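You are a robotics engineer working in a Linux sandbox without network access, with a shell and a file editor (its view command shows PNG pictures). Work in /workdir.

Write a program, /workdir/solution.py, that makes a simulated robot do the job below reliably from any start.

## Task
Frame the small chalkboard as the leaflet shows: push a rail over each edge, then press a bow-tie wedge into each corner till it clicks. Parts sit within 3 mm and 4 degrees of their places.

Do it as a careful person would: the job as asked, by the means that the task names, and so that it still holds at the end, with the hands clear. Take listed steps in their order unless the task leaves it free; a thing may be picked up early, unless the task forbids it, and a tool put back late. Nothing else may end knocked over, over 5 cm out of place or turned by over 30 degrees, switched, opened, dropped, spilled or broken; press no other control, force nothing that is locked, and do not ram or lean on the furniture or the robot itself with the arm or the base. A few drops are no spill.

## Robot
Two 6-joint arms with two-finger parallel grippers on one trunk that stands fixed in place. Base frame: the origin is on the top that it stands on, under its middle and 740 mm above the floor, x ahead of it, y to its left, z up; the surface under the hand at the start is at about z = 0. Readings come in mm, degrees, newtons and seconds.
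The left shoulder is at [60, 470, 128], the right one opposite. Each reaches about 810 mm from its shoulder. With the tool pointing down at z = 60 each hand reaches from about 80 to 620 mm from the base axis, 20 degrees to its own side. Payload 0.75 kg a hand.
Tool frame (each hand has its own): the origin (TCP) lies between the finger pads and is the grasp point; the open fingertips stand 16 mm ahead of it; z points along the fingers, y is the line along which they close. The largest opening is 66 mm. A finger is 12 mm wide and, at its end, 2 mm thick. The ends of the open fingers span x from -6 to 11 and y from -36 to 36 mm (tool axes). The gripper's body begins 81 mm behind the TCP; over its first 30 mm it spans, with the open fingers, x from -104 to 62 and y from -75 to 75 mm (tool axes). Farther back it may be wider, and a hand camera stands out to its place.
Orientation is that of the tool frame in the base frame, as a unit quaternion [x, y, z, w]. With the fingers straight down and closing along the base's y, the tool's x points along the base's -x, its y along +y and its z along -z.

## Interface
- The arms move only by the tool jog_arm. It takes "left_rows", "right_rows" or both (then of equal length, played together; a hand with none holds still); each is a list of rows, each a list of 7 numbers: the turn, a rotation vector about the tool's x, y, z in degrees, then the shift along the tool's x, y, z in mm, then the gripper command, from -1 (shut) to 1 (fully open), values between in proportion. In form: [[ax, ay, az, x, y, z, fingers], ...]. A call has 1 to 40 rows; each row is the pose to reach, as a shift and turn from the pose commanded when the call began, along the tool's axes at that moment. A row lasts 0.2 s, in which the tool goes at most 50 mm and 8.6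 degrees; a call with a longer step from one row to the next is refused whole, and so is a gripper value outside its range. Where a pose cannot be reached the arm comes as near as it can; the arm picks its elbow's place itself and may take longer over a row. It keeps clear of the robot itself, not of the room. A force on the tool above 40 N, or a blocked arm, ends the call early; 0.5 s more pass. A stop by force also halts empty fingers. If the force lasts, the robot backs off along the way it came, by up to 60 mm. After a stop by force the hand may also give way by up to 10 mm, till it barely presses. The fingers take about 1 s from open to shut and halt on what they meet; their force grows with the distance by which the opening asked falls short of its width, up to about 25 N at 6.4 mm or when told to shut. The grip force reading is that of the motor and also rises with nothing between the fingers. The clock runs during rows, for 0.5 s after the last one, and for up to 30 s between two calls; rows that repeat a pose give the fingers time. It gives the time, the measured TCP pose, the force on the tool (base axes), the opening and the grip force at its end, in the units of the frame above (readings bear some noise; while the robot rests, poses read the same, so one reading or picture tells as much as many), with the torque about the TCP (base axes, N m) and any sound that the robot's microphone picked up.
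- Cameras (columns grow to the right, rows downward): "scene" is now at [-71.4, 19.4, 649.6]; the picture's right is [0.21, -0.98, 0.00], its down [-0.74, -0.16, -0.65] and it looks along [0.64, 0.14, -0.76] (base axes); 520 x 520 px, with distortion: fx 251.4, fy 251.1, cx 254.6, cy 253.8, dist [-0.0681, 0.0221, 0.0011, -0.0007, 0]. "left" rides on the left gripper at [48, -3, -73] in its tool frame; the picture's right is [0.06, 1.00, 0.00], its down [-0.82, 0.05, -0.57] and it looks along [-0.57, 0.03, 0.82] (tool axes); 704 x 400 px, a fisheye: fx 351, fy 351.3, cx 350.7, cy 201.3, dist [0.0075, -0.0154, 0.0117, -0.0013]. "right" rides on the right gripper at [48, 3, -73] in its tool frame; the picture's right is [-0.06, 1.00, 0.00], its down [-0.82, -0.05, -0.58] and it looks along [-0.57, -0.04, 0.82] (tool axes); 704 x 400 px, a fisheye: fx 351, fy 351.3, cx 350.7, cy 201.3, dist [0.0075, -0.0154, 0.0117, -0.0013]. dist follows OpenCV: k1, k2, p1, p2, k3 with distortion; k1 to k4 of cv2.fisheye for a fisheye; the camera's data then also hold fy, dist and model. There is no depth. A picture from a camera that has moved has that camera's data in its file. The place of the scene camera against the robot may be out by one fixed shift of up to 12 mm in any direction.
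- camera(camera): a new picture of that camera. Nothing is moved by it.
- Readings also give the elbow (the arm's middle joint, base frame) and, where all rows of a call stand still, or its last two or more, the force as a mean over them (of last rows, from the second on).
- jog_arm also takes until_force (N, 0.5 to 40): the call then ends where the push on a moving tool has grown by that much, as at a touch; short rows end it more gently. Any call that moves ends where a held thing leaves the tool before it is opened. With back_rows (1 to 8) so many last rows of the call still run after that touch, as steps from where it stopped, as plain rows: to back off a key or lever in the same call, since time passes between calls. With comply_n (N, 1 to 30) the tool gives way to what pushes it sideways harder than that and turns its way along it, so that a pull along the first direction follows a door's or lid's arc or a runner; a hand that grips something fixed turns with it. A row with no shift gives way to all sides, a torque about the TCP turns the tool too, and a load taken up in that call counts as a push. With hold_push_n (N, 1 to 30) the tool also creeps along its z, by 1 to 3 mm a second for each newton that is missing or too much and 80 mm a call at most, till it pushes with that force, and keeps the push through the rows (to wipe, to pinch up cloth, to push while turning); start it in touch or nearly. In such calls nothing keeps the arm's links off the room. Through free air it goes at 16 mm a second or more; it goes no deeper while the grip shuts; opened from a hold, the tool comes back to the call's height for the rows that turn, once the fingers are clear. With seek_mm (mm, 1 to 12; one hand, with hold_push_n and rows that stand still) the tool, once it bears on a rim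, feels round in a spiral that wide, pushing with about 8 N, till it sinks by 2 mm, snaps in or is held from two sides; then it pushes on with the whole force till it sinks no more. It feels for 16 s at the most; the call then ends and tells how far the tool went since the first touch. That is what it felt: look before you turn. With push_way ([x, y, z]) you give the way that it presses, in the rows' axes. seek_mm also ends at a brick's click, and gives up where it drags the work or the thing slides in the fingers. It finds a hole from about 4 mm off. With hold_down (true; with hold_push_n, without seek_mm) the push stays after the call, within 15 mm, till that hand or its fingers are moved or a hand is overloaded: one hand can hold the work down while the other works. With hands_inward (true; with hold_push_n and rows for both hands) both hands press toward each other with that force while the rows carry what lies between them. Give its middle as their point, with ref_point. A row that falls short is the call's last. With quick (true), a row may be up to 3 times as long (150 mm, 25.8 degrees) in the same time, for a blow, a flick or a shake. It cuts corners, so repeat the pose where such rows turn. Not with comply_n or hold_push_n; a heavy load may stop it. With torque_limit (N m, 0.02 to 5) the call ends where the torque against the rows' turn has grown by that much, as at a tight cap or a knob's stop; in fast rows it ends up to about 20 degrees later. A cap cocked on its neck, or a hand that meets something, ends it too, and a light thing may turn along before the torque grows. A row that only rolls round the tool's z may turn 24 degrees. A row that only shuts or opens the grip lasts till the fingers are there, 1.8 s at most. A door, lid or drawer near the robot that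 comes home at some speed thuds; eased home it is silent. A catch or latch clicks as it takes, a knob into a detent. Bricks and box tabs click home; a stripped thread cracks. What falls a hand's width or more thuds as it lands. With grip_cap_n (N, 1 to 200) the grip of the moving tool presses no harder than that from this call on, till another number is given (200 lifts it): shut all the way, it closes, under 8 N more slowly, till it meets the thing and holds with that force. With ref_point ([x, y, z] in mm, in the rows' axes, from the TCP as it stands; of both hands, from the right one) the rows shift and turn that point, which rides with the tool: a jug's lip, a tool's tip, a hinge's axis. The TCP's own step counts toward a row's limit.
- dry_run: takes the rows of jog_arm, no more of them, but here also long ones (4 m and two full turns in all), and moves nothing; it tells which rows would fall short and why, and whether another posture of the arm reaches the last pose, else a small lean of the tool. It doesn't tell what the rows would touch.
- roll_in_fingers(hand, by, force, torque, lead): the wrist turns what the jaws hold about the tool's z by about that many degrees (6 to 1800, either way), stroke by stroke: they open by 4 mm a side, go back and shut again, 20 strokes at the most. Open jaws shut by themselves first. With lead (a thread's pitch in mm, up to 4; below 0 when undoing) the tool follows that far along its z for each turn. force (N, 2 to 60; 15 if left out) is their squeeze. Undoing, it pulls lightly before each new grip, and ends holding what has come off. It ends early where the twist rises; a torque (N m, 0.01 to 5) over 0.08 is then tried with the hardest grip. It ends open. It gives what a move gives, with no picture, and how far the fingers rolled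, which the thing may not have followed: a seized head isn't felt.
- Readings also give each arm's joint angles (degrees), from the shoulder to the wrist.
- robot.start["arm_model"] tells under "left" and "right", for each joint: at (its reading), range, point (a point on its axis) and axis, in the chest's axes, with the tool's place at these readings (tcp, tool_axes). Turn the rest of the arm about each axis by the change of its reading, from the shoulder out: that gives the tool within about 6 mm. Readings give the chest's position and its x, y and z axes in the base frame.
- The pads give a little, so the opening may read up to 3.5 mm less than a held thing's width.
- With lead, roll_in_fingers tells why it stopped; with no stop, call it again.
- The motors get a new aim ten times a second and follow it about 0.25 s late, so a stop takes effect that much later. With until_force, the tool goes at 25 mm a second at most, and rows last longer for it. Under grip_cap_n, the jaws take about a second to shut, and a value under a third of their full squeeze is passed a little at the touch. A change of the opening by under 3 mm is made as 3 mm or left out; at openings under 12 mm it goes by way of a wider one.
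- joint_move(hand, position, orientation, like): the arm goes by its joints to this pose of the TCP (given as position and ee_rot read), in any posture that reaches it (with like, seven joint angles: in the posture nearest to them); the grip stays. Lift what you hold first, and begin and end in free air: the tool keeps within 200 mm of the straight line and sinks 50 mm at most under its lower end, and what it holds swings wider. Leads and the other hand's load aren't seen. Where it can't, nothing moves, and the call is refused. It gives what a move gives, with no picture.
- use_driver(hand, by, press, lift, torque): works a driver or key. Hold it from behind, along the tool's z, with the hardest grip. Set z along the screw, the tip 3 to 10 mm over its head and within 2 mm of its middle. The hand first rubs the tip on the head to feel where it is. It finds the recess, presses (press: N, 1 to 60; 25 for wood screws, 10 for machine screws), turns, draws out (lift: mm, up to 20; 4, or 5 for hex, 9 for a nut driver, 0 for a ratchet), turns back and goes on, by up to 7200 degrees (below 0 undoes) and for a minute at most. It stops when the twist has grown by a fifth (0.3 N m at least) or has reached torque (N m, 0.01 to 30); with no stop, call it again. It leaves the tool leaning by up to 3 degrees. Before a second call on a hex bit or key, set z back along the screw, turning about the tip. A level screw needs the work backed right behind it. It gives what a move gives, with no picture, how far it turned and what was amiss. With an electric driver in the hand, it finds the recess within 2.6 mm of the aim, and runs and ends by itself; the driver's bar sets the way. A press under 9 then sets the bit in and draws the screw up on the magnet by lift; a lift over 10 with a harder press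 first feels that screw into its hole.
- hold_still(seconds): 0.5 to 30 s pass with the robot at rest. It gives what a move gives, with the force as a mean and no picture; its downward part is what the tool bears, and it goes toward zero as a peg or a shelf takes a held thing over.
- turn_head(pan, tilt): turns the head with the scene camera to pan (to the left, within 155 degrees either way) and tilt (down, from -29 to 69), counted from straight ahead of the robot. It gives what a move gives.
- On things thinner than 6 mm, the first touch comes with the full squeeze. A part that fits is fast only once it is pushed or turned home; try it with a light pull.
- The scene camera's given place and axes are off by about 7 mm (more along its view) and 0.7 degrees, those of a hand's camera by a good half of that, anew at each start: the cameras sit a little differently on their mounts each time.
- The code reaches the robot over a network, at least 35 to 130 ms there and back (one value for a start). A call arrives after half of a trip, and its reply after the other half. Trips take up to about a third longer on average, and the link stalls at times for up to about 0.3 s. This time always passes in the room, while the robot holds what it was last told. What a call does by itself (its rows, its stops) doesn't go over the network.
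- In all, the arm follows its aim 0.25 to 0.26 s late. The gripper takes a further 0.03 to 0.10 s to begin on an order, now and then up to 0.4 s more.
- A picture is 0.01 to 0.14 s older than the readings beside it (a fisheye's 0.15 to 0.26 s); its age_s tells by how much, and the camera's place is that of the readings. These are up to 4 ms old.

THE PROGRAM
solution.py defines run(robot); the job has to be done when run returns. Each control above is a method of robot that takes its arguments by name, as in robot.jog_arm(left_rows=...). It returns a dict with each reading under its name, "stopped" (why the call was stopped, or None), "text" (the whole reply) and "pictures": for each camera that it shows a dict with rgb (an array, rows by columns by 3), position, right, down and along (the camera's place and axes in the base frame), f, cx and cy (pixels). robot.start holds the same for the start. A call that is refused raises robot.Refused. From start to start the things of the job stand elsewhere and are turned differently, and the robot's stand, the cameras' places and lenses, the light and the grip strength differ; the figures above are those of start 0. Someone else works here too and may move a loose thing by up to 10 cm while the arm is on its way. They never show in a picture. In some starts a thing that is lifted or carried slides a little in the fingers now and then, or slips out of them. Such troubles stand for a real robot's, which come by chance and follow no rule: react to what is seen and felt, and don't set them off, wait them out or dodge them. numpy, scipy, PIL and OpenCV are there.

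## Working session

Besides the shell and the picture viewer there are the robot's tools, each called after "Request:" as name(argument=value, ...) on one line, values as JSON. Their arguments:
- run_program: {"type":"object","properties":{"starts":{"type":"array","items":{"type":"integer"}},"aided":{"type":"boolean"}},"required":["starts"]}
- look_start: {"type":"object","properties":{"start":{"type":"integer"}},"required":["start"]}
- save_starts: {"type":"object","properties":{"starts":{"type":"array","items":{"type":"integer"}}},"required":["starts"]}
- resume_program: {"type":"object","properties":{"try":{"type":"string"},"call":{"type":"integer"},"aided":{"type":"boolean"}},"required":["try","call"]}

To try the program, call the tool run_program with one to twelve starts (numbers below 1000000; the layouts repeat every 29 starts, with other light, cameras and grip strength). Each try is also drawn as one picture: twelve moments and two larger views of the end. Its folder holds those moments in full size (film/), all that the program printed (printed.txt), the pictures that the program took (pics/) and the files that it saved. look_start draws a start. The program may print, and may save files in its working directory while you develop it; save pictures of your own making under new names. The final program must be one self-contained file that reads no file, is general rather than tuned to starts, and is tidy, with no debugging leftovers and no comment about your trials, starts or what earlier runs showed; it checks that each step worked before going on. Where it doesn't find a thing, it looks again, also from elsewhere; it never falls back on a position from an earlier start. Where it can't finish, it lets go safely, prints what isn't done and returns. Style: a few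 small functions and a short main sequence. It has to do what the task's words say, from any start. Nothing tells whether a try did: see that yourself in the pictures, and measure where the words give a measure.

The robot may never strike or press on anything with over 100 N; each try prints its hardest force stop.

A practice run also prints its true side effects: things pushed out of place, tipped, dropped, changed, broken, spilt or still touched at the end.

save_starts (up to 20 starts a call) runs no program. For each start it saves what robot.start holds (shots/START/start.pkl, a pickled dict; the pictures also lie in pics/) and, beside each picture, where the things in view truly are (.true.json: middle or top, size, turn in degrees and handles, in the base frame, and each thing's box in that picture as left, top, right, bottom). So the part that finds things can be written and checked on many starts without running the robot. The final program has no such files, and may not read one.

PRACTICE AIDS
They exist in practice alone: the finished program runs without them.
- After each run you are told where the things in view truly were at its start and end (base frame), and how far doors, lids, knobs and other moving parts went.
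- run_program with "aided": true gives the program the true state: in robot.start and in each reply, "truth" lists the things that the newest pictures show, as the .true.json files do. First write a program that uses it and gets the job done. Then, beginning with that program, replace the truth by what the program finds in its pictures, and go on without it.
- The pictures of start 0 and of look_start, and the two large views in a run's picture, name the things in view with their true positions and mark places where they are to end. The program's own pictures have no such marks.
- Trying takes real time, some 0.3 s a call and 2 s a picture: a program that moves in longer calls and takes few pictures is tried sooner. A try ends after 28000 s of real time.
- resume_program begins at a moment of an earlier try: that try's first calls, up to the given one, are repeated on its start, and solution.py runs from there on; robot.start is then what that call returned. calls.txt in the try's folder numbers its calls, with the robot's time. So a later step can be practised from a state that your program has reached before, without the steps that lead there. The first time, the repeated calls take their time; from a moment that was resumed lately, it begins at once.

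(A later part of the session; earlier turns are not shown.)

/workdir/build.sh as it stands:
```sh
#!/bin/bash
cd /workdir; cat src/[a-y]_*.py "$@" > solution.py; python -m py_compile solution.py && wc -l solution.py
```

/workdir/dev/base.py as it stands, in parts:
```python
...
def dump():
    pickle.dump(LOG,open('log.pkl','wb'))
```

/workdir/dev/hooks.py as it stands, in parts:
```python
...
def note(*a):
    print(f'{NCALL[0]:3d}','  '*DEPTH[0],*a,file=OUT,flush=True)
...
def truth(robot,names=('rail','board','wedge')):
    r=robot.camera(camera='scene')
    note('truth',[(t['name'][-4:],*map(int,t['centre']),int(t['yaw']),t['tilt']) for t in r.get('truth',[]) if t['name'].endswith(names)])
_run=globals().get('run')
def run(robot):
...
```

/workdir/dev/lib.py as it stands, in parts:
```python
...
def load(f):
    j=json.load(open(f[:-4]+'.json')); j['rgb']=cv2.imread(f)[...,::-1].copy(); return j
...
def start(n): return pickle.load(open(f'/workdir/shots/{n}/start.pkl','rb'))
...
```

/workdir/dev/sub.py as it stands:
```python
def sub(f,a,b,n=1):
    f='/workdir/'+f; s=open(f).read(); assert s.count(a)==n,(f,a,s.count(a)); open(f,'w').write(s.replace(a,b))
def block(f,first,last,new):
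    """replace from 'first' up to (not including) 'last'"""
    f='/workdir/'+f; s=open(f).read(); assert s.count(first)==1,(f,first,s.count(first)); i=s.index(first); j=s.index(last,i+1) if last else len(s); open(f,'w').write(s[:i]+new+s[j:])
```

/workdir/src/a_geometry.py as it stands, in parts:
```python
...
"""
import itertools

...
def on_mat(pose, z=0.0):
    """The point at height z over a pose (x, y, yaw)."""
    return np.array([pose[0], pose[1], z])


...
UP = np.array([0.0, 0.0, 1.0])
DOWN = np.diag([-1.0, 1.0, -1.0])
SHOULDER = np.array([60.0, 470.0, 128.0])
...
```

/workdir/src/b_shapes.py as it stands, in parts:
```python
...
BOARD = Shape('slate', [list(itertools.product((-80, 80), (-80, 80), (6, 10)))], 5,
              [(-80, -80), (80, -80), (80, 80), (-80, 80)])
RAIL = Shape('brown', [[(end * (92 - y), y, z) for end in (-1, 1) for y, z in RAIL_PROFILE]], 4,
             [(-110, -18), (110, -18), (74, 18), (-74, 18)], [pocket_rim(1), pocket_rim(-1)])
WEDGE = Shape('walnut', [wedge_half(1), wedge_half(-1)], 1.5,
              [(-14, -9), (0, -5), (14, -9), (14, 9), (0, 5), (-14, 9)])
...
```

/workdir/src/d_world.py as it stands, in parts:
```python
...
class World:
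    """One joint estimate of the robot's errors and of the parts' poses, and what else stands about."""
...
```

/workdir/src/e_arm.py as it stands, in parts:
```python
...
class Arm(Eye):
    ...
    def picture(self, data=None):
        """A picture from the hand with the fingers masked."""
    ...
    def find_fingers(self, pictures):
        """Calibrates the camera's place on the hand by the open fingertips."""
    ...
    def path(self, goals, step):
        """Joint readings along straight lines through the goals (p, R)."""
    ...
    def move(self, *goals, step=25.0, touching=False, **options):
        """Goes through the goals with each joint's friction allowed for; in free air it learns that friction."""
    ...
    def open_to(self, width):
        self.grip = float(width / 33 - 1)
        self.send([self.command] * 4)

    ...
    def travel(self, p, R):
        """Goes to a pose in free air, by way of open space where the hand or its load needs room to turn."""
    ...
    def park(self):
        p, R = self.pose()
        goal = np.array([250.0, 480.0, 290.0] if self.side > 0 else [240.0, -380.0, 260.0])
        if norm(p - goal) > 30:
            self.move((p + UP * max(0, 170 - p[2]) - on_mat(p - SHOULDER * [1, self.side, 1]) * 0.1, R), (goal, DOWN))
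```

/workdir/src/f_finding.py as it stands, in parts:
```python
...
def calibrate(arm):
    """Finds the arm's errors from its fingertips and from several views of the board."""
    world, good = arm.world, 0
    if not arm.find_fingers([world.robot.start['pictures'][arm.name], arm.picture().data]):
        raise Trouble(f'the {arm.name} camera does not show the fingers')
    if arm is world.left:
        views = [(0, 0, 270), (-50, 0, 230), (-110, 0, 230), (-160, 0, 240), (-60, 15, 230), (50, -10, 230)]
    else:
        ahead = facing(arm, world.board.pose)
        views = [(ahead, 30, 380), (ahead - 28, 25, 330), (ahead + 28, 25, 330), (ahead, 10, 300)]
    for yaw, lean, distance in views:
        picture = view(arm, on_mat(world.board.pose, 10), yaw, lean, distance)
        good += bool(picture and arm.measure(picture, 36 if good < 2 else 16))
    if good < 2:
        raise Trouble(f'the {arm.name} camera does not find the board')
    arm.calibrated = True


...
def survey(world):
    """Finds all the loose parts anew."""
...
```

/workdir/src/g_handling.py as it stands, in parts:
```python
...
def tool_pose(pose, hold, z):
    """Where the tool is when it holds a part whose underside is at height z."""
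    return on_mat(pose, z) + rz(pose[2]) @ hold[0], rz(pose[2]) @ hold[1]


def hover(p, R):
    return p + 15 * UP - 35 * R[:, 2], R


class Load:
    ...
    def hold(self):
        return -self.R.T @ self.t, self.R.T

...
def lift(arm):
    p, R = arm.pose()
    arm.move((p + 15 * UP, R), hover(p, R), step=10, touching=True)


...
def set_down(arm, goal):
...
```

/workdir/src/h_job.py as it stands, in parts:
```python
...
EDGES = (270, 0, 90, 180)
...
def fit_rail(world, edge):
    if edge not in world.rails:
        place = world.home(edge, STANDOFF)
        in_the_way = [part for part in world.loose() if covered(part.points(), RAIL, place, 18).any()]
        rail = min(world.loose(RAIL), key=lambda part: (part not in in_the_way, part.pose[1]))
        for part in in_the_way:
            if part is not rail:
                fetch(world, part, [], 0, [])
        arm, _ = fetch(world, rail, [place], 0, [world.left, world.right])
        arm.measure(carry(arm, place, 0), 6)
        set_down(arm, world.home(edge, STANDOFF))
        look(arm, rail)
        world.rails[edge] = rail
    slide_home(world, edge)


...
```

```bash
cd /workdir/dev && python - <<'EOF'
from sub import *
f='src/e_arm.py'
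sub(f,"            self.move((p + UP * max(0, 170 - p[2]) - on_mat(p - SHOULDER * [1, self.side, 1]) * 0.1, R), (goal, DOWN))",
"""            drawn_back = p - 0.1 * on_mat(p - SHOULDER * [1, self.side, 1])
            self.move((on_mat(p, max(p[2], 55)), R), (on_mat(drawn_back, max(p[2], 170)), R), (goal, DOWN))""")
f='src/f_finding.py'
sub(f,'''    if not arm.find_fingers([world.robot.start['pictures'][arm.name], arm.picture().data]):''','''    arm.open_to(66)
    if not arm.find_fingers([world.robot.start['pictures'][arm.name], arm.picture().data]):''')
EOF
cat > ../src/i_main.py <<'EOF'
def let_go(arm):
    """Puts back what the hand still holds and takes the hand away."""
    if arm.load and arm.width > 8:
        pose, z = arm.load.origin
        with contextlib.suppress(Trouble):
            lift(arm)
            arm.travel(*hover(*tool_pose(pose, arm.load.hold(), z)))
            set_down(arm, pose)
    arm.load = None
    if arm.width < 40:
        arm.open_to(arm.width + 5)
    arm.park()


def attempt(step, world, *arguments):
    """Does a step; after trouble it lets go, looks round and begins the step again."""
    for tries_left in range(5, -1, -1):
        try:
            return step(world, *arguments)
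        except Trouble:
            let_go(world.right)
            let_go(world.left)
            if not tries_left:
                raise


EOF
cd .. && sed -i 's/^import itertools/import contextlib\nimport itertools/' src/a_geometry.py && python - <<'EOF'
import sys; sys.path.insert(0,'dev')
from sub import *
sub('src/h_job.py','''    if edge not in world.rails:
        place''','''    if edge not in world.rails:
        survey(world)
        place''')
sub('dev/hooks.py',"_run=globals().get('run')","""def snapshot(world,name):
    W=world; keep=W.robot; objs=[W,W.left,W.right]
    for o in objs: o.robot=None
    for A in objs[1:]: A.reply={k:v for k,v in A.reply.items() if k not in('pictures','truth','arm_model')}
    def enc(o):
        if isinstance(o,Shape): return ('shape',{BOARD:'BOARD',RAIL:'RAIL',WEDGE:'WEDGE'}[o])
        if isinstance(o,type) and o.__name__ in('World','Arm','Head','Part','Room','Load'): return ('shape',o.__name__)
    class P(pickle.Pickler):
        def persistent_id(s,o): return enc(o)
    import io,zlib
    free=W.room.free; W.room.free=np.int8(np.clip(free,-100,100).round()); grid=W.room.grid; W.room.grid=grid[:1,:1]
    b=io.BytesIO(); P(b,2).dump((W,NCALL[0])); open(name+'.snap','wb').write(zlib.compress(b.getvalue())); W.room.free=free; W.room.grid=grid
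    for o in objs: o.robot=keep
    note('SNAP',name)
def unsnap(robot):
    import io,zlib,base64
    class U(pickle.Unpickler):
        def persistent_load(s,k): return globals()[k[1]]
    W,NCALL[0]=U(io.BytesIO(zlib.decompress(base64.b64decode(SNAP)))).load(); W.room.free=np.float32(W.room.free)
    for o in (W,W.left,W.right): o.robot=robot
    return W
_run=globals().get('run')""")
EOF
cat > dev/e7.py <<'EOF'
def main(robot):
    world = World(robot)
    attempt(find_board,world)
    for edge in EDGES:
        attempt(fit_rail,world, edge)
        truth(robot)
    snapshot(world,'rails')
    attempt(close_corners,world)
    truth(robot)
    survey(world); snapshot(world,'closed')
EOF
./build.sh dev/hooks.py dev/e7.py
```

```text
1196 solution.py
```

Request:
run_program(starts=[0], aided=true)

```text
start 0: the program ran to its end; ended at 760 s after 569 calls; force stops 0; side effects: none; picture: runs/014_start0/film.png
truly, at the start (base frame, mm): grooved frame rail middle [298.0, 423.0, 11.0], turned 96.0 degrees; grooved frame rail middle [296.0, -28.0, 11.0], turned 172.0 degrees; grooved frame rail middle [292.0, -134.0, 11.0], turned 3.0 degrees; grooved frame rail middle [245.0, 272.0, 11.0], turned -3.0 degrees; bow-tie wedge middle [491.0, 461.0, 7.0], turned 8.0 degrees; bow-tie wedge middle [444.0, 324.0, 7.0], turned 124.0 degrees; bow-tie wedge middle [229.0, -227.0, 7.0], turned -60.0 degrees; bow-tie wedge middle [399.0, -242.0, 7.0], turned -50.0 degrees; small lettered chalkboard middle [360.0, 125.0, 8.0], turned -90.0 degrees; frame leaflet middle [605.0, 202.0, 133.0], turned -93.0 degrees; pumpkin rib middle [300.0, -349.0, 67.0], turned 90.0 degrees; pumpkin rib middle [365.0, -349.0, 67.0], turned 90.0 degrees; pumpkin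 rib middle [430.0, -349.0, 67.0], turned 90.0 degrees; lantern roof middle [285.0, 672.0, 34.0], turned -88.0 degrees
truly, at the end (base frame, mm): grooved frame rail middle [357.0, 219.0, 11.0], turned -180.0 degrees; grooved frame rail middle [358.0, 35.0, 11.0], turned 0.0 degrees; grooved frame rail middle [266.0, 127.0, 11.0], turned -90.0 degrees; grooved frame rail middle [451.0, 128.0, 11.0], turned 90.0 degrees; bow-tie wedge middle [491.0, 461.0, 7.0], turned 8.0 degrees; bow-tie wedge middle [444.0, 324.0, 7.0], turned 124.0 degrees; bow-tie wedge middle [229.0, -227.0, 7.0], turned -60.0 degrees; bow-tie wedge middle [399.0, -242.0, 7.0], turned -50.0 degrees; pumpkin rib middle [300.0, -349.0, 67.0], turned 90.0 degrees; pumpkin rib middle [365.0, -349.0, 67.0], turned 90.0 degrees; pumpkin rib middle [430.0, -349.0, 67.0], turned 90.0 degrees; slotted oak stand middle [365.0, -535.0, 64.0], turned -90.0 degrees; lantern roof middle [285.0, 672.0, 34.0], turned -88.0 degrees; carrying ring middle [150.0, 730.0, 24.0], turned -60.0 degrees; grooved corner post middle [310.0, 800.0, 70.0], turned 0.0 degrees; grooved corner post middle [380.0, 800.0, 70.0], turned 90.0 degrees
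cpu 39.118236998 calls 569 pics 129
```

```bash
cd /workdir; wc -l runs/014_start0/trace.txt; grep -v "\. move True" runs/014_start0/trace.txt | grep -v "easiest\|look \|-> True\|release" | cut -c1-200 | head -230
```

```text
560 runs/014_start0/trace.txt
  4  measure True [1. 1.] B[365.93 122.71   0.03] jit 0.00 0.00
  4  calibrate left
  9    measure True [1. 1.] B[363.66 121.89   0.33] jit 0.01 0.01 [-1.14  0.01 -0.41  3.68 -0.01 -2.52  0.67  0.31]
 12    measure True [1.02 1.  ] B[363.94 121.87   0.25] jit 0.02 0.02 [-1.45 -0.03 -0.3   3.97 -0.05 -2.87  0.59  0.3 ]
 15    measure True [0.99 0.95] B[364.68 121.61   0.15] jit 0.03 0.02 [-1.63  0.21 -0.64  4.1   0.16 -3.12  0.37  0.37]
 18    measure True [0.96 0.91] B[363.51 122.59   0.22] jit 0.07 0.02 [-1.63 -0.05 -0.26  4.15  0.11 -3.07  0.72  0.07]
 21    measure True [0.9  0.74] B[363.53 123.05   0.16] jit 0.04 0.02 [-1.7  -0.16 -0.08  4.16  0.04 -3.21  0.72 -0.08]
 24    measure True [1. 1.] B[363.4  123.18   0.14] jit 0.11 0.06 [-1.71 -0.22  0.02  4.16 -0.02 -3.23  0.76 -0.13]
 24  fit_rail  270
 24    survey 
 27     -> B[363.4  123.18   0.14] R[249. 272. 357.] R[ 297. -136.    3.] R[300. -31. 171.] R[300. 425.  96.] W[ 234. -232.  168.] W[ 405. -247.    0.] W[447. 323. 168.] W[498. 464.  60.] 3.2s
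 27    fetch  R[300. -31. 171.] ([257.4  122.93 270.14]) 0 (left right)
 30       -> (left [-4.   0.  22.9]y180l0s0 [257.4  122.93 270.14]) 0.0s
 33        measure False [0.29 0.  ] R[300. -31. 171.] jit 0.08 0.03
 33        measure False [0.64 0.03] R[313.5 -50.5 171. ] jit 0.09 0.02
 33        measure False [0.66 0.03] R[323.38 -52.06 171.  ] jit 0.09 0.02
 33        measure False [0.63 0.  ] R[303.62 -48.94 171.  ] jit 0.10 0.02
 33      !! fetch Trouble('a part is not where it was')
 33    !! fit_rail Trouble('a part is not where it was')
 33  let_go right
 33  let_go left
 34  fit_rail  270
 34    survey 
 36     -> B[363.4  123.18   0.14] R[249. 272. 357.] R[366. -58. 171.] R[ 297. -136.    3.] R[300. 425.  96.] W[ 234. -232.  168.] W[ 405. -247.    0.] W[447. 323. 168.] W[498. 464.  60.] 3.1s
 36    fetch  R[ 297. -136.    3.] ([257.4  122.93 270.14]) 0 (left right)
 38       -> (right [ 8.85  0.   22.16]y0l-20s0 [257.4  122.93 270.14]) 0.0s
 38      calibrate right
 43        measure True [0.99 0.98] B[364.44 125.07   0.2 ] jit 0.02 0.01 [-0.53 -2.05  1.9   2.84 -4.33  1.04 -0.3  -1.23]
 46        measure True [1. 1.] B[365.16 126.     0.25] jit 0.07 0.03 [ 0.5  -0.78  1.49  1.18 -5.31  2.86 -0.59 -1.77]
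 49        measure True [0.95 0.91] B[366.95 127.03   0.61] jit 0.07 0.04 [ 0.05 -0.76  1.56  1.4  -5.53  2.15 -1.17 -1.67]
 52        measure True [0.97 0.89] R[ 298.19 -134.93    3.27] jit 0.08 0.04
 52      grasp right R[ 298.19 -134.93    3.27] [ 8.85  0.   22.16]y0l-20s0
 67      load [1.   0.12] [-0.35  0.85  1.25  0.64 -0.47  0.16] w 35.7
 67    carry right [257.4  122.93 270.14] 0
 69      load [0.95 0.  ] [-0.03  0.02  0.18 -0.    0.08  0.03] w 35.7
 69    measure True [1. 0.] B[366.07 126.96   0.39] jit 0.02 0.01
 69    set_down right [260.07 126.24 270.39]
 79      measure True [0.96 0.94] R[260.56 125.72 -89.68] jit 0.08 0.01
 79    slide_home  270
 87       -> (left [-1.34  0.   24.9 ]y0l20s0 [274.04 125.3  270.7 ]) 0.0s
 91        measure True [0.83 0.92] R[259.95 125.47 -89.58] jit 0.10 0.03 [ -0.56 -13.56  -0.31]
 91      grasp left R[259.95 125.47 -89.58] [-1.34  0.   24.9 ]y0l20s0 7.50
103      measure True [0.94 0.98] R[259.3  125.19 -89.46] jit 0.19 0.04 [ -0.4  -14.23  -0.14]
105      measure True [0.95 0.93] R[270.74 122.82 -89.51] jit 0.15 0.06 [ 1.98 -2.76 -0.19]
107      measure True [0.98 0.96] R[272.87 123.77 -89.51] jit 0.17 0.05 [ 1.03 -0.65 -0.19]
109      measure True [0.97 0.95] R[273.29 125.1  -89.14] jit 0.04 0.02 [-0.29 -0.21  0.18]
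111      measure True [0.9 0.9] R[273.89 124.32 -89.31] jit 0.46 0.10 [0.46 0.26 0.01]
115        measure True [0.93 0.89] R[273.53 126.08 -89.44] jit 0.14 0.08 [-1.24 -0.28 -0.05]
116  truth [('rail', 298, 423, 11, 96, 0), ('rail', 363, -57, 11, 171, 0), ('rail', 268, 127, 11, -90, 0), ('rail', 245, 272, 11, -3, 0), ('edge', 444, 324, 7, 124, 0), ('edge', 229, -227, 7, -60, 0),
116  fit_rail  0
116    survey 
119     -> B[365.82 125.83   0.62] R[273.53 126.08 -89.44] R[249. 272. 357.] R[366. -58. 171.] R[300. 425.  96.] W[ 234. -232.  168.] W[ 405. -247.    0.] W[498. 464.  60.] W[447. 323. 168.] 2.9s
119    fetch  R[366. -58. 171.] ([366.95  19.84   0.62]) 0 (left right)
123       -> (right [ 1.35  0.   24.19]y0l10s0 [366.95  19.84   0.62]) 0.0s
126        measure True [0.89 0.78] R[371.8  -56.93 171.67] jit 0.18 0.08
126      grasp right R[371.8  -56.93 171.67] [ 1.35  0.   24.19]y0l10s0
137      load [0.97 0.92] [-0.65 -0.65  1.15 -0.43  0.03  0.03] w 35.7
137    carry right [366.95  19.84   0.62] 0
139      load [0.71 0.56] [-0.31  0.02  0.03  0.01  0.13 -0.01] w 35.7
139    measure True [0.65 0.  ] B[365.94 126.83   0.84] jit 0.06 0.03
139    set_down right [367.5   20.84   0.84]
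150      measure True [0.88 0.8 ] R[368.2   21.29   0.99] jit 0.11 0.04
150    slide_home  0
160      !! slide_home Trouble('a part is out of reach')
160    !! fit_rail Trouble('a part is out of reach')
160  let_go right
162  let_go left
162  fit_rail  0
162    slide_home  0
164       -> (left [ 4.   0.  22.9]y0l0s0 [366.91  35.57   0.64]) 0.0s
167        measure True [0.89 0.85] R[367.97  21.66   1.03] jit 0.12 0.04 [ 0.17 -0.39  0.04] [  1.35 -14.35   0.36]
167      grasp left R[367.97  21.66   1.03] [ 4.   0.  22.9]y0l0s0 7.50
176      measure True [0.92 0.89] R[368.04  21.22   1.01] jit 0.15 0.01 [ 0.38 -0.37  0.12] [  1.5  -14.79   0.42]
178      measure True [0.94 0.89] R[367.83  33.39   0.72] jit 0.02 0.02 [ 0.38 -0.36  0.12] [ 1.41 -2.63  0.13]
180      measure True [0.96 0.92] R[366.81  35.55   0.77] jit 0.04 0.02 [ 0.38 -0.37  0.13] [ 0.38 -0.46  0.18]
182      measure True [0.95 0.94] R[366.96  35.76   0.77] jit 0.08 0.02 [ 0.38 -0.35  0.13] [ 0.52 -0.23  0.19]
184      measure True [0.94 0.89] R[366.27  37.     0.3 ] jit 0.10 0.02 [ 0.39 -0.29  0.13] [-0.12  1.03 -0.29]
188        measure True [0.94 0.94] R[366.06  36.6    0.25] jit 0.18 0.08 [ 0.7  -0.08  0.28] [ 0.12  0.41 -0.18]
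189  truth [('rail', 298, 423, 11, 96, 0), ('rail', 360, 35, 11, 0, 0), ('rail', 268, 127, 11, -90, 0), ('rail', 245, 272, 11, -3, 0), ('edge', 491, 461, 7, 8, 0), ('edge', 444, 324, 7, 124, 0), ('edg
189  fit_rail  90
189    survey 
192     -> B[365.26 128.19   0.42] R[273.19 126.81 -89.3 ] R[366.06  36.6    0.25] R[249. 272. 357.] R[300. 425.  96.] W[ 234. -232.  168.] W[ 405. -247.    0.] W[498. 464.  60.] W[447. 323. 168.] 3.0
192    fetch  R[249. 272. 357.] ([471.26 128.97  90.42]) 0 (left right)
194       -> (left [ 4.   0.  22.9]y0l0s0 [471.26 128.97  90.42]) 0.0s
197        measure True [0.96 0.94] R[248.25 271.52 357.41] jit 0.18 0.09
197      grasp left R[248.25 271.52 357.41] [ 4.   0.  22.9]y0l0s0
209      load [0.93 0.81] [ 0.06 -0.44  0.6  -0.42  0.03  0.03] w 35.7
209    carry left [471.26 128.97  90.42] 0
211      load [0.97 0.89] [ 0.14 -0.02  3.78 -0.18  0.36 -0.25] w 35.7
211    measure True [0.6 0. ] B[365.22 128.06   0.43] jit 0.03 0.01
211    set_down left [471.21 128.87  90.43]
218      !! set_down Trouble('something is in the way of a part')
218    !! fit_rail Trouble('something is in the way of a part')
218  let_go right
218  let_go left
220    set_down left [248.25 271.52 357.41]
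227  fit_rail  90
227    survey 
229     -> B[365.22 128.06   0.43] R[272.76 127.46 -89.56] R[366.06  36.5    0.24] R[248.61 271.15  -2.65] R[300. 425.  96.] W[ 234. -232.  168.] W[ 405. -247.    0.] W[447. 323. 168.] W[498. 464.  60
229    fetch  R[248.61 271.15  -2.65] ([471.21 128.87  90.43]) 0 (left right)
232       -> (left [ 4.   0.  22.9]y0l0s0 [471.21 128.87  90.43]) 0.0s
235        measure True [0.96 0.94] R[249.01 272.72  -2.66] jit 0.09 0.04
235      grasp left R[249.01 272.72  -2.66] [ 4.   0.  22.9]y0l0s0
242      load [0.91 0.78] [ 0.01 -0.88  0.45 -0.67 -0.06 -0.18] w 35.7
242    carry left [471.21 128.87  90.43] 0
244      load [0.93 0.83] [-0.06 -0.04 -0.12 -0.03  0.07 -0.04] w 35.7
244    measure True [0.55 0.  ] B[365.02 127.95   0.47] jit 0.05 0.02
244    set_down left [471.02 128.83  90.47]
252      measure True [0.88 0.88] R[470.12 129.22  90.14] jit 0.05 0.02
252    slide_home  90
254       -> (left [ 4.   0.  22.9]y0l0s0 [456.31 128.83  90.43]) 0.0s
257        measure True [0.91 0.9 ] R[470.06 129.3   90.16] jit 0.07 0.02 [-0.09  0.55 -0.01] [ 1.03  0.26 -0.21] [  0.29 -13.84  -0.29]
257      grasp left R[470.06 129.3   90.16] [ 4.   0.  22.9]y0l0s0 7.50
261      measure True [0.83 0.79] R[470.98 128.96  90.11] jit 0.15 0.05 [-0.02  0.54  0.04] [ 1.22  0.26 -0.16] [  0.   -14.88  -0.3 ]
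263      measure True [0.96 0.92] R[458.73 128.73  90.31] jit 0.13 0.02 [-0.07  0.54  0.04] [ 1.26  0.29 -0.16] [-0.13 -2.66 -0.1 ]
265      measure True [0.92 0.89] R[456.67 128.97  90.16] jit 0.12 0.02 [-0.11  0.54  0.04] [ 1.28  0.31 -0.16] [ 0.15 -0.61 -0.26]
267      measure True [0.97 0.92] R[456.39 129.1   90.19] jit 0.12 0.02 [-0.14  0.54  0.03] [ 1.3   0.33 -0.16] [ 0.3  -0.35 -0.22]
269      measure True [0.96 0.89] R[456.26 129.31  90.19] jit 0.05 0.01 [-0.15  0.54  0.03] [ 1.31  0.34 -0.16] [ 0.52 -0.23 -0.22]
273        measure True [0.94 0.92] R[456.57 127.72  90.75] jit 0.05 0.03 [-0.17  0.35  0.06] [ 1.39  0.43 -0.19] [-1.02 -0.55  0.35]
274  truth [('rail', 298, 423, 11, 96, 0), ('rail', 360, 34, 11, -1, 0), ('rail', 267, 127, 11, -90, 0), ('rail', 451, 126, 11, 90, 0), ('edge', 491, 461, 7, 8, 0), ('edge', 444, 324, 7, 124, 0), ('ed
274  fit_rail  180
274    survey 
277     -> B[364.02 128.09   0.4 ] R[272.37 127.62 -89.53] R[366.05  36.53   0.22] R[456.57 127.72  90.75] R[300. 425.  96.] W[ 234. -232.  168.] W[ 405. -247.    0.] W[447. 323. 168.] W[498. 464.  60
277    fetch  R[300. 425.  96.] ([363.28 234.08 180.4 ]) 0 (left right)
281       -> (left [-4.   0.  22.9]y180l0s0 [363.28 234.08 180.4 ]) 0.0s
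284        measure True [0.93 0.91] R[300.07 424.93  96.3 ] jit 0.20 0.12
284      grasp left R[300.07 424.93  96.3 ] [-4.   0.  22.9]y180l0s0
289      load [0.96 0.86] [ 0.1  -0.57  0.73 -0.43 -0.17 -0.03] w 35.7
289    carry left [363.28 234.08 180.4 ] 0
291      load [0.81 0.64] [ 0.04 -0.04 -0.2  -0.04  0.16  0.01] w 35.7
291    measure True [0.7 0. ] B[363.83 127.97   0.38] jit 0.20 0.08
291    set_down left [363.12 233.97 180.38]
301      measure True [0.98 1.  ] R[ 364.65  233.92 -179.74] jit 0.09 0.04
301    slide_home  180
304       -> (left [-4.   0.  22.9]y180l0s0 [363.16 219.52 180.41]) 0.0s
307        measure True [0.99 1.  ] R[ 364.62  233.95 -179.76] jit 0.07 0.01 [-1.85 -0.03 -0.09] [ 1.24  2.03 -0.05] [-0.66 -0.21  0.38] [ -1.7  -14.34  -0.25]
307      grasp left R[ 364.62  233.95 -179.76] [-4.   0.  22.9]y180l0s0 7.50
312      measure True [0.96 1.  ] R[ 364.45  233.57 -179.65] jit 0.32 0.07 [-2.02 -0.04 -0.14] [ 1.19  2.04 -0.12] [-0.65 -0.05  0.37] [ -1.65 -14.07  -0.19]
314      measure True [0.99 0.98] R[ 362.72  221.15 -179.33] jit 0.20 0.07 [-2.04 -0.04 -0.13] [ 1.23  2.03 -0.12] [-0.68  0.06  0.38] [ 0.18 -1.69  0.13]
316      measure True [1. 1.] R[ 362.93  220.71 -179.36] jit 0.09 0.03 [-2.04 -0.04 -0.13] [ 1.24  2.03 -0.12] [-0.68  0.12  0.37] [-0.04 -1.25  0.1 ]
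318      measure True [0.98 0.98] R[ 363.3   219.57 -179.47] jit 0.07 0.02 [-2.04 -0.04 -0.13] [ 1.25  2.01 -0.13] [-0.69  0.14  0.36] [-0.4  -0.11 -0.01]
320      measure True [0.96 0.91] R[ 362.91  219.73 -179.47] jit 0.08 0.01 [-2.04 -0.04 -0.13] [ 1.25  1.99 -0.14] [-0.69  0.16  0.34] [-0.01 -0.28 -0.  ]
323        measure True [0.97 0.93] R[ 362.68  220.09 -179.46] jit 0.07 0.02 [-2.03 -0.04 -0.13] [ 1.24  2.06 -0.44] [-0.6   0.06  0.29] [ 0.22 -0.65  0.  ]
324  truth [('rail', 359, 219, 11, -180, 0), ('rail', 360, 34, 11, -1, 0), ('rail', 267, 127, 11, -90, 0), ('rail', 451, 126, 11, 90, 0), ('edge', 491, 461, 7, 8, 0), ('edge', 444, 324, 7, 124, 0), ('
324  SNAP rails
324  close_corners 
327    measure True [0.95 0.  ] B[363.73 127.44   0.54] jit 0.17 0.07 [-1.71  0.38 -0.06] [ 1.26  0.76 -0.65] [-0.12 -0.05  0.19] [ 0.03 -1.06  0.04]
330    measure True [0.87 0.  ] B[363.76 127.45   0.54] jit 0.14 0.10 [-1.93  0.07 -0.09] [ 1.62  0.88 -0.57] [ 0.02 -0.06  0.23] [-0.06 -1.14  0.1 ]
330    slide_home  0
332       -> (left [ 4.   0.  22.9]y0l0s0 [365.22  36.32   0.46]) 0.0s
335        measure True [0.98 0.93] R[365.54  35.59  -0.1 ] jit 0.28 0.03 [-0.81 -0.74 -0.03] [ 0.3  -0.72 -0.56] [-0.86  0.52  0.36] [ 0.9  -0.05  0.22]
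335      grasp left R[365.54  35.59  -0.1 ] [ 4.   0.  22.9]y0l0s0 7.50
345      measure True [0.88 0.95] R[365.21  35.85   0.01] jit 0.08 0.02 [-0.81 -0.78 -0.03] [-0.05 -0.47 -0.45] [-0.85  0.6   0.34] [ 0.93 -0.06  0.22]
347      measure True [0.91 0.95] R[364.79  36.47   0.2 ] jit 0.08 0.03 [-0.82 -0.81 -0.03] [-0.47  0.15 -0.25] [-0.82  0.66  0.31] [ 0.95 -0.07  0.21]
349      measure True [0.36 0.48] R[368.2   34.65   0.64] jit 0.50 0.15 [-0.83 -0.75 -0.03] [ 2.9  -1.67  0.18] [-0.81  0.55  0.35] [ 0.91 -0.08  0.22]
351      measure True [0.91 0.95] R[363.62  36.77   0.62] jit 0.15 0.03 [-0.83 -0.72 -0.03] [-1.68  0.51  0.16] [-0.82  0.49  0.38] [ 0.88 -0.07  0.22]
353      measure True [0.88 0.91] R[364.01  34.84   0.61] jit 0.18 0.07 [-0.8  -0.69 -0.03] [-1.3  -1.42  0.15] [-0.89  0.43  0.4 ] [ 0.85 -0.05  0.22]
357        measure True [0.99 0.96] R[363.31  37.57   0.64] jit 0.15 0.05 [-0.81 -0.68 -0.03] [-1.99  1.32  0.17] [-1.07  0.12  0.61] [ 0.92 -0.26  0.19]
357      !! slide_home Trouble('a rail did not go over its edge')
357    !! close_corners Trouble('a rail did not go over its edge')
357  let_go right
357  let_go left
358  close_corners 
361    measure True [0.95 0.  ] B[364.52 128.3    0.46] jit 0.14 0.05 [-0.51 -1.06 -0.08] [-1.77  1.47  0.15] [-0.9  -0.32  0.66] [ 0.81 -0.88  0.22]
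364    measure True [0.88 0.  ] B[364.54 128.31   0.46] jit 0.09 0.08 [-0.69 -1.38 -0.18] [-1.48  1.66  0.13] [-0.77 -0.44  0.77] [ 0.8  -0.91  0.29]
364    slide_home  90
366       -> (left [ 4.   0.  22.9]y0l0s0 [455.79 129.69  90.71]) 0.0s
369        measure True [0.99 1.  ] R[457.21 128.14  91.24] jit 0.10 0.07 [-0.79 -0.52 -0.45] [-0.96  1.32 -0.13] [-1.59 -1.46  0.54] [-0.5  -0.6   0.04]
369      grasp left R[457.21 128.14  91.24] [ 4.   0.  22.9]y0l0s0 7.50
373      measure True [0.98 1.  ] R[456.2  128.28  91.42] jit 0.19 0.03 [-0.78 -0.56 -0.45] [-0.96  1.32 -0.13] [-1.44 -0.45  0.72] [-0.54 -0.58  0.02]
375      measure True [0.99 1.  ] R[455.94 129.95  90.97] jit 0.32 0.05 [-0.81 -0.59 -0.45] [-1.01  1.35 -0.13] [ 0.24 -0.19  0.26] [-0.48 -0.61  0.04]
377      measure True [1. 1.] R[455.55 129.19  90.7 ] jit 0.11 0.03 [-0.83 -0.62 -0.45] [-1.03  1.36 -0.12] [-0.5   0.21 -0.01] [-0.43 -0.65  0.05]
379      measure True [0.99 1.  ] R[455.69 129.8   90.33] jit 0.45 0.09 [-0.85 -0.63 -0.44] [-1.05  1.4  -0.11] [ 0.11  0.09 -0.38] [-0.39 -0.69  0.07]
381      measure True [0.98 0.97] R[455.62 129.4   90.55] jit 0.10 0.04 [-0.88 -0.65 -0.44] [-1.06  1.43 -0.11] [-0.29  0.16 -0.16] [-0.37 -0.74  0.08]
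385        measure True [0.98 0.98] R[455.5  129.99  90.93] jit 0.13 0.07 [-0.91 -0.6  -0.4 ] [-1.06  1.47 -0.11] [0.3  0.26 0.22] [-0.22 -1.19  0.31]
389    measure True [1.06 0.  ] B[363.78 128.56   0.71] jit 0.11 0.06 [-0.93 -0.94 -0.26] [-0.82  1.43  0.02] [0.43 0.31 0.27] [-0.2 -1.7  0.3]
389    slide_home  180
392       -> (left [-4.   0.  22.9]y180l0s0 [362.14 221.46 180.79]) 0.0s
395        measure True [0.99 0.97] R[ 362.6   222.41 -179.01] jit 0.21 0.08 [-0.19 -0.66 -0.33] [-0.66  0.71 -0.03] [-0.32  0.01  0.18] [-0.48 -0.97  0.19]
395      grasp left R[ 362.6   222.41 -179.01] [-4.   0.  22.9]y180l0s0 7.50
402      measure True [0.96 0.93] R[ 362.29  222.33 -179.06] jit 0.23 0.05 [-0.2  -0.7  -0.32] [-0.68  0.73 -0.01] [-0.24  0.07  0.21] [-0.18 -0.9   0.14]
404      measure True [0.97 0.93] R[ 362.33  222.17 -179.08] jit 0.15 0.03 [-0.2  -0.73 -0.32] [-0.69  0.75 -0.01] [-0.21  0.1   0.22] [-0.23 -0.75  0.12]
406      measure True [0.99 0.98] R[ 362.48  221.77 -179.08] jit 0.14 0.03 [-0.2  -0.74 -0.32] [-0.7   0.76 -0.  ] [-0.18  0.13  0.23] [-0.37 -0.35  0.12]
408      measure True [0.97 0.95] R[ 361.97  221.12 -178.99] jit 0.09 0.01 [-0.2  -0.75 -0.32] [-0.7   0.77  0.  ] [-0.17  0.14  0.23] [0.15 0.29 0.21]
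410      measure True [0.97 0.93] R[ 362.44  221.32 -178.98] jit 0.05 0.02 [-0.2  -0.76 -0.32] [-0.71  0.77  0.  ] [-0.17  0.16  0.23] [-0.32  0.09  0.22]
414        measure True [0.98 0.97] R[ 362.62  221.48 -178.99] jit 0.14 0.08 [-0.21 -0.75 -0.32] [-0.67  1.25  0.05] [-0.31 -0.02  0.1 ] [-0.51 -0.06  0.21]
417    measure True [0.96 0.  ] B[363.36 129.44   0.8 ] jit 0.15 0.03 [-0.26 -0.69 -0.41] [-0.66  0.8   0.06] [ 0.12 -0.17 -0.  ] [-0.62 -0.48  0.23]
420    measure True [0.9 0. ] B[363.36 129.44   0.81] jit 0.05 0.04 [-0.35 -0.81 -0.4 ] [-0.65  0.77  0.13] [ 0.15 -0.26  0.03] [-0.89 -0.42  0.3 ]
420    slide_home  180
423       -> (left [-4.   0.  22.9]y180l0s0 [362.03 221.68 180.82]) 0.0s
426        measure True [0.96 0.91] R[ 362.89  221.74 -178.95] jit 0.25 0.05 [-0.04 -0.79 -0.42] [-0.65  0.49  0.14] [-0.29 -0.25 -0.  ] [-0.89 -0.03  0.23]
426      grasp left R[ 362.89  221.74 -178.95] [-4.   0.  22.9]y180l0s0 7.50
433      measure True [0.99 0.98] R[ 363.46  222.37 -179.08] jit 0.07 0.05 [ 0.01 -0.82 -0.43] [-0.67  0.49  0.13] [-0.41 -0.16  0.01] [-1.48 -0.66  0.1 ]
435      measure True [1.01 1.  ] R[ 363.34  222.72 -178.96] jit 0.11 0.05 [ 0.05 -0.86 -0.42] [-0.69  0.47  0.13] [-0.5  -0.09  0.03] [-1.38 -1.    0.21]
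437      measure True [0.99 0.98] R[ 362.61  222.17 -179.08] jit 0.11 0.05 [ 0.07 -0.9  -0.42] [-0.72  0.47  0.13] [-0.53 -0.02  0.04] [-0.65 -0.47  0.09]
439      measure True [1.01 1.  ] R[ 361.73  222.06 -179.08] jit 0.11 0.04 [ 0.09 -0.92 -0.42] [-0.73  0.46  0.13] [-0.56  0.02  0.05] [ 0.22 -0.37  0.09]
441      measure True [0.99 0.98] R[ 361.69  221.45 -179.29] jit 0.13 0.04 [ 0.12 -0.94 -0.42] [-0.75  0.45  0.12] [-0.61  0.06  0.05] [ 0.26  0.24 -0.12]
445        measure True [1.01 0.98] R[ 362.79  222.61 -179.16] jit 0.11 0.06 [ 0.1  -0.93 -0.42] [-0.72  0.74  0.16] [-0.6  -0.08 -0.03] [-0.86 -0.9   0.01]
448    measure True [0.97 0.  ] B[363.27 129.71   0.83] jit 0.13 0.05 [ 0.41 -1.23 -0.04] [-0.73  0.23  0.18] [-0.25 -0.26 -0.11] [-0.99 -1.14  0.09]
451    measure True [0.89 0.  ] B[363.27 129.71   0.83] jit 0.03 0.05 [ 0.28 -1.45 -0.07] [-0.63  0.24  0.19] [-0.18 -0.38 -0.01] [-1.27 -1.1   0.15]
451    slide_home  180
454       -> (left [-4.   0.  22.9]y180l0s0 [361.71 221.89 180.9 ]) 0.0s
457        measure True [0.99 1.  ] R[ 363.07  222.62 -179.07] jit 0.32 0.06 [ 0.49 -1.33 -0.15] [-0.61 -0.05  0.15] [-0.71 -0.46 -0.09] [-1.41 -0.68  0.03]
457      grasp left R[ 363.07  222.62 -179.07] [-4.   0.  22.9]y180l0s0 7.50
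463      measure True [0.96 0.91] R[ 363.07  222.28 -179.16] jit 0.18 0.04 [ 0.52 -1.36 -0.15] [-0.62 -0.09  0.15] [-0.76 -0.43 -0.07] [-1.41 -0.35 -0.06]
465      measure True [0.97 0.93] R[ 362.53  221.48 -179.06] jit 0.11 0.05 [ 0.55 -1.4  -0.14] [-0.65 -0.09  0.15] [-0.81 -0.36 -0.06] [-0.86  0.44  0.04]
467      measure True [0.96 0.93] R[ 361.21  222.3  -179.04] jit 0.12 0.04 [ 0.57 -1.42 -0.14] [-0.67 -0.12  0.15] [-0.86 -0.32 -0.06] [ 0.44 -0.41  0.06]
469      measure True [0.96 0.93] R[ 361.13  221.56 -179.28] jit 0.21 0.05 [ 0.58 -1.45 -0.14] [-0.68 -0.12  0.15] [-0.88 -0.28 -0.05] [ 0.53  0.33 -0.18]
471      measure True [0.96 0.93] R[ 361.36  221.42 -179.27] jit 0.20 0.05 [ 0.6  -1.47 -0.14] [-0.7  -0.13  0.15] [-0.91 -0.25 -0.05] [ 0.29  0.48 -0.17]
475        measure True [0.98 0.95] R[ 362.32  221.79 -178.86] jit 0.10 0.06 [ 0.58 -1.45 -0.14] [-0.67  0.12  0.16] [-0.85 -0.41 -0.12] [-0.68  0.12  0.23]
478    measure True [0.96 0.  ] B[363.1  129.91   0.9 ] jit 0.08 0.05 [ 0.65 -1.24 -0.08] [-0.68 -0.31  0.16] [-0.7  -0.46 -0.12] [-0.75  0.14  0.28]
481    measure True [0.87 0.  ] B[363.11 129.91   0.91] jit 0.08 0.05 [ 0.5  -1.51 -0.11] [-0.66 -0.27  0.17] [-0.63 -0.51 -0.05] [-0.82  0.12  0.31]
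481    slide_home  180
484       -> (left [-4.   0.  22.9]y180l0s0 [361.38 221.48 180.99]) 0.0s
487        measure True [0.96 0.9 ] R[ 362.39  221.78 -178.83] jit 0.08 0.04 [-0.03 -1.35 -0.2 ] [-0.65  0.17  0.09] [-0.46 -0.66 -0.17] [-1.02 -0.28  0.18]
487      grasp left R[ 362.39  221.78 -178.83] [-4.   0.  22.9]y180l0s0 7.50
493      measure True [0.99 0.98] R[ 362.61  221.3  -179.01] jit 0.13 0.04 [ 0.02 -1.35 -0.21] [-0.66  0.1   0.08] [-0.56 -0.64 -0.17] [-1.24  0.21  0.  ]
495      measure True [0.97 0.95] R[ 361.35  222.29 -179.01] jit 0.13 0.03 [ 0.03 -1.37 -0.21] [-0.67  0.08  0.08] [-0.61 -0.62 -0.17] [ 0.  -0.8 -0. ]
497      measure True [1. 1.] R[ 361.55  221.75 -178.88] jit 0.06 0.03 [ 0.04 -1.4  -0.2 ] [-0.69  0.09  0.08] [-0.62 -0.56 -0.16] [-0.19 -0.26  0.13]
499      measure True [0.98 0.98] R[ 362.33  221.43 -178.88] jit 0.15 0.02 [ 0.06 -1.42 -0.2 ] [-0.7   0.08  0.08] [-0.65 -0.53 -0.16] [-0.97  0.07  0.13]
501      measure True [1. 1.] R[ 361.    221.45 -178.96] jit 0.07 0.01 [ 0.06 -1.43 -0.2 ] [-0.71  0.08  0.08] [-0.66 -0.52 -0.16] [0.36 0.03 0.05]
505        measure True [1. 1.] R[ 360.58  220.77 -179.09] jit 0.10 0.06 [ 0.05 -1.42 -0.21] [-0.68  0.42  0.05] [-0.77 -0.6  -0.25] [ 0.78  0.7  -0.09]
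508    measure True [0.96 0.  ] B[362.94 129.51   0.99] jit 0.05 0.02 [ 0.11 -1.21 -0.25] [-0.67  0.06 -0.02] [-0.54 -0.58 -0.16] [ 0.71  0.49 -0.02]
511    measure True [0.89 0.  ] B[362.94 129.51   0.99] jit 0.08 0.05 [ 0.1  -1.39 -0.28] [-0.63 -0.12  0.03] [-0.55 -0.71 -0.08] [0.68 0.59 0.05]
511    slide_home  90
513       -> (left [ 4.   0.  22.9]y0l0s0 [454.44 130.56  90.92]) 0.0s
516        measure True [1. 1.] R[455.72 130.55  90.85] jit 0.08 0.03 [-0.21 -0.84 -0.22] [0.01 0.27 0.09] [-0.04 -1.29 -0.07] [0.26 0.19 0.1 ]
516      grasp left R[455.72 130.55  90.85] [ 4.   0.  22.9]y0l0s0 7.50
521      measure True [0.99 1.  ] R[455.26 130.31  90.89] jit 0.22 0.07 [-0.18 -0.87 -0.23] [-0.01  0.23  0.08] [-0.27 -0.83 -0.03] [0.28 0.24 0.08]
523      measure True [0.98 1.  ] R[454.93 130.31  90.94] jit 0.19 0.06 [-0.16 -0.87 -0.23] [-0.01  0.21  0.08] [-0.26 -0.5   0.02] [0.27 0.27 0.06]
```

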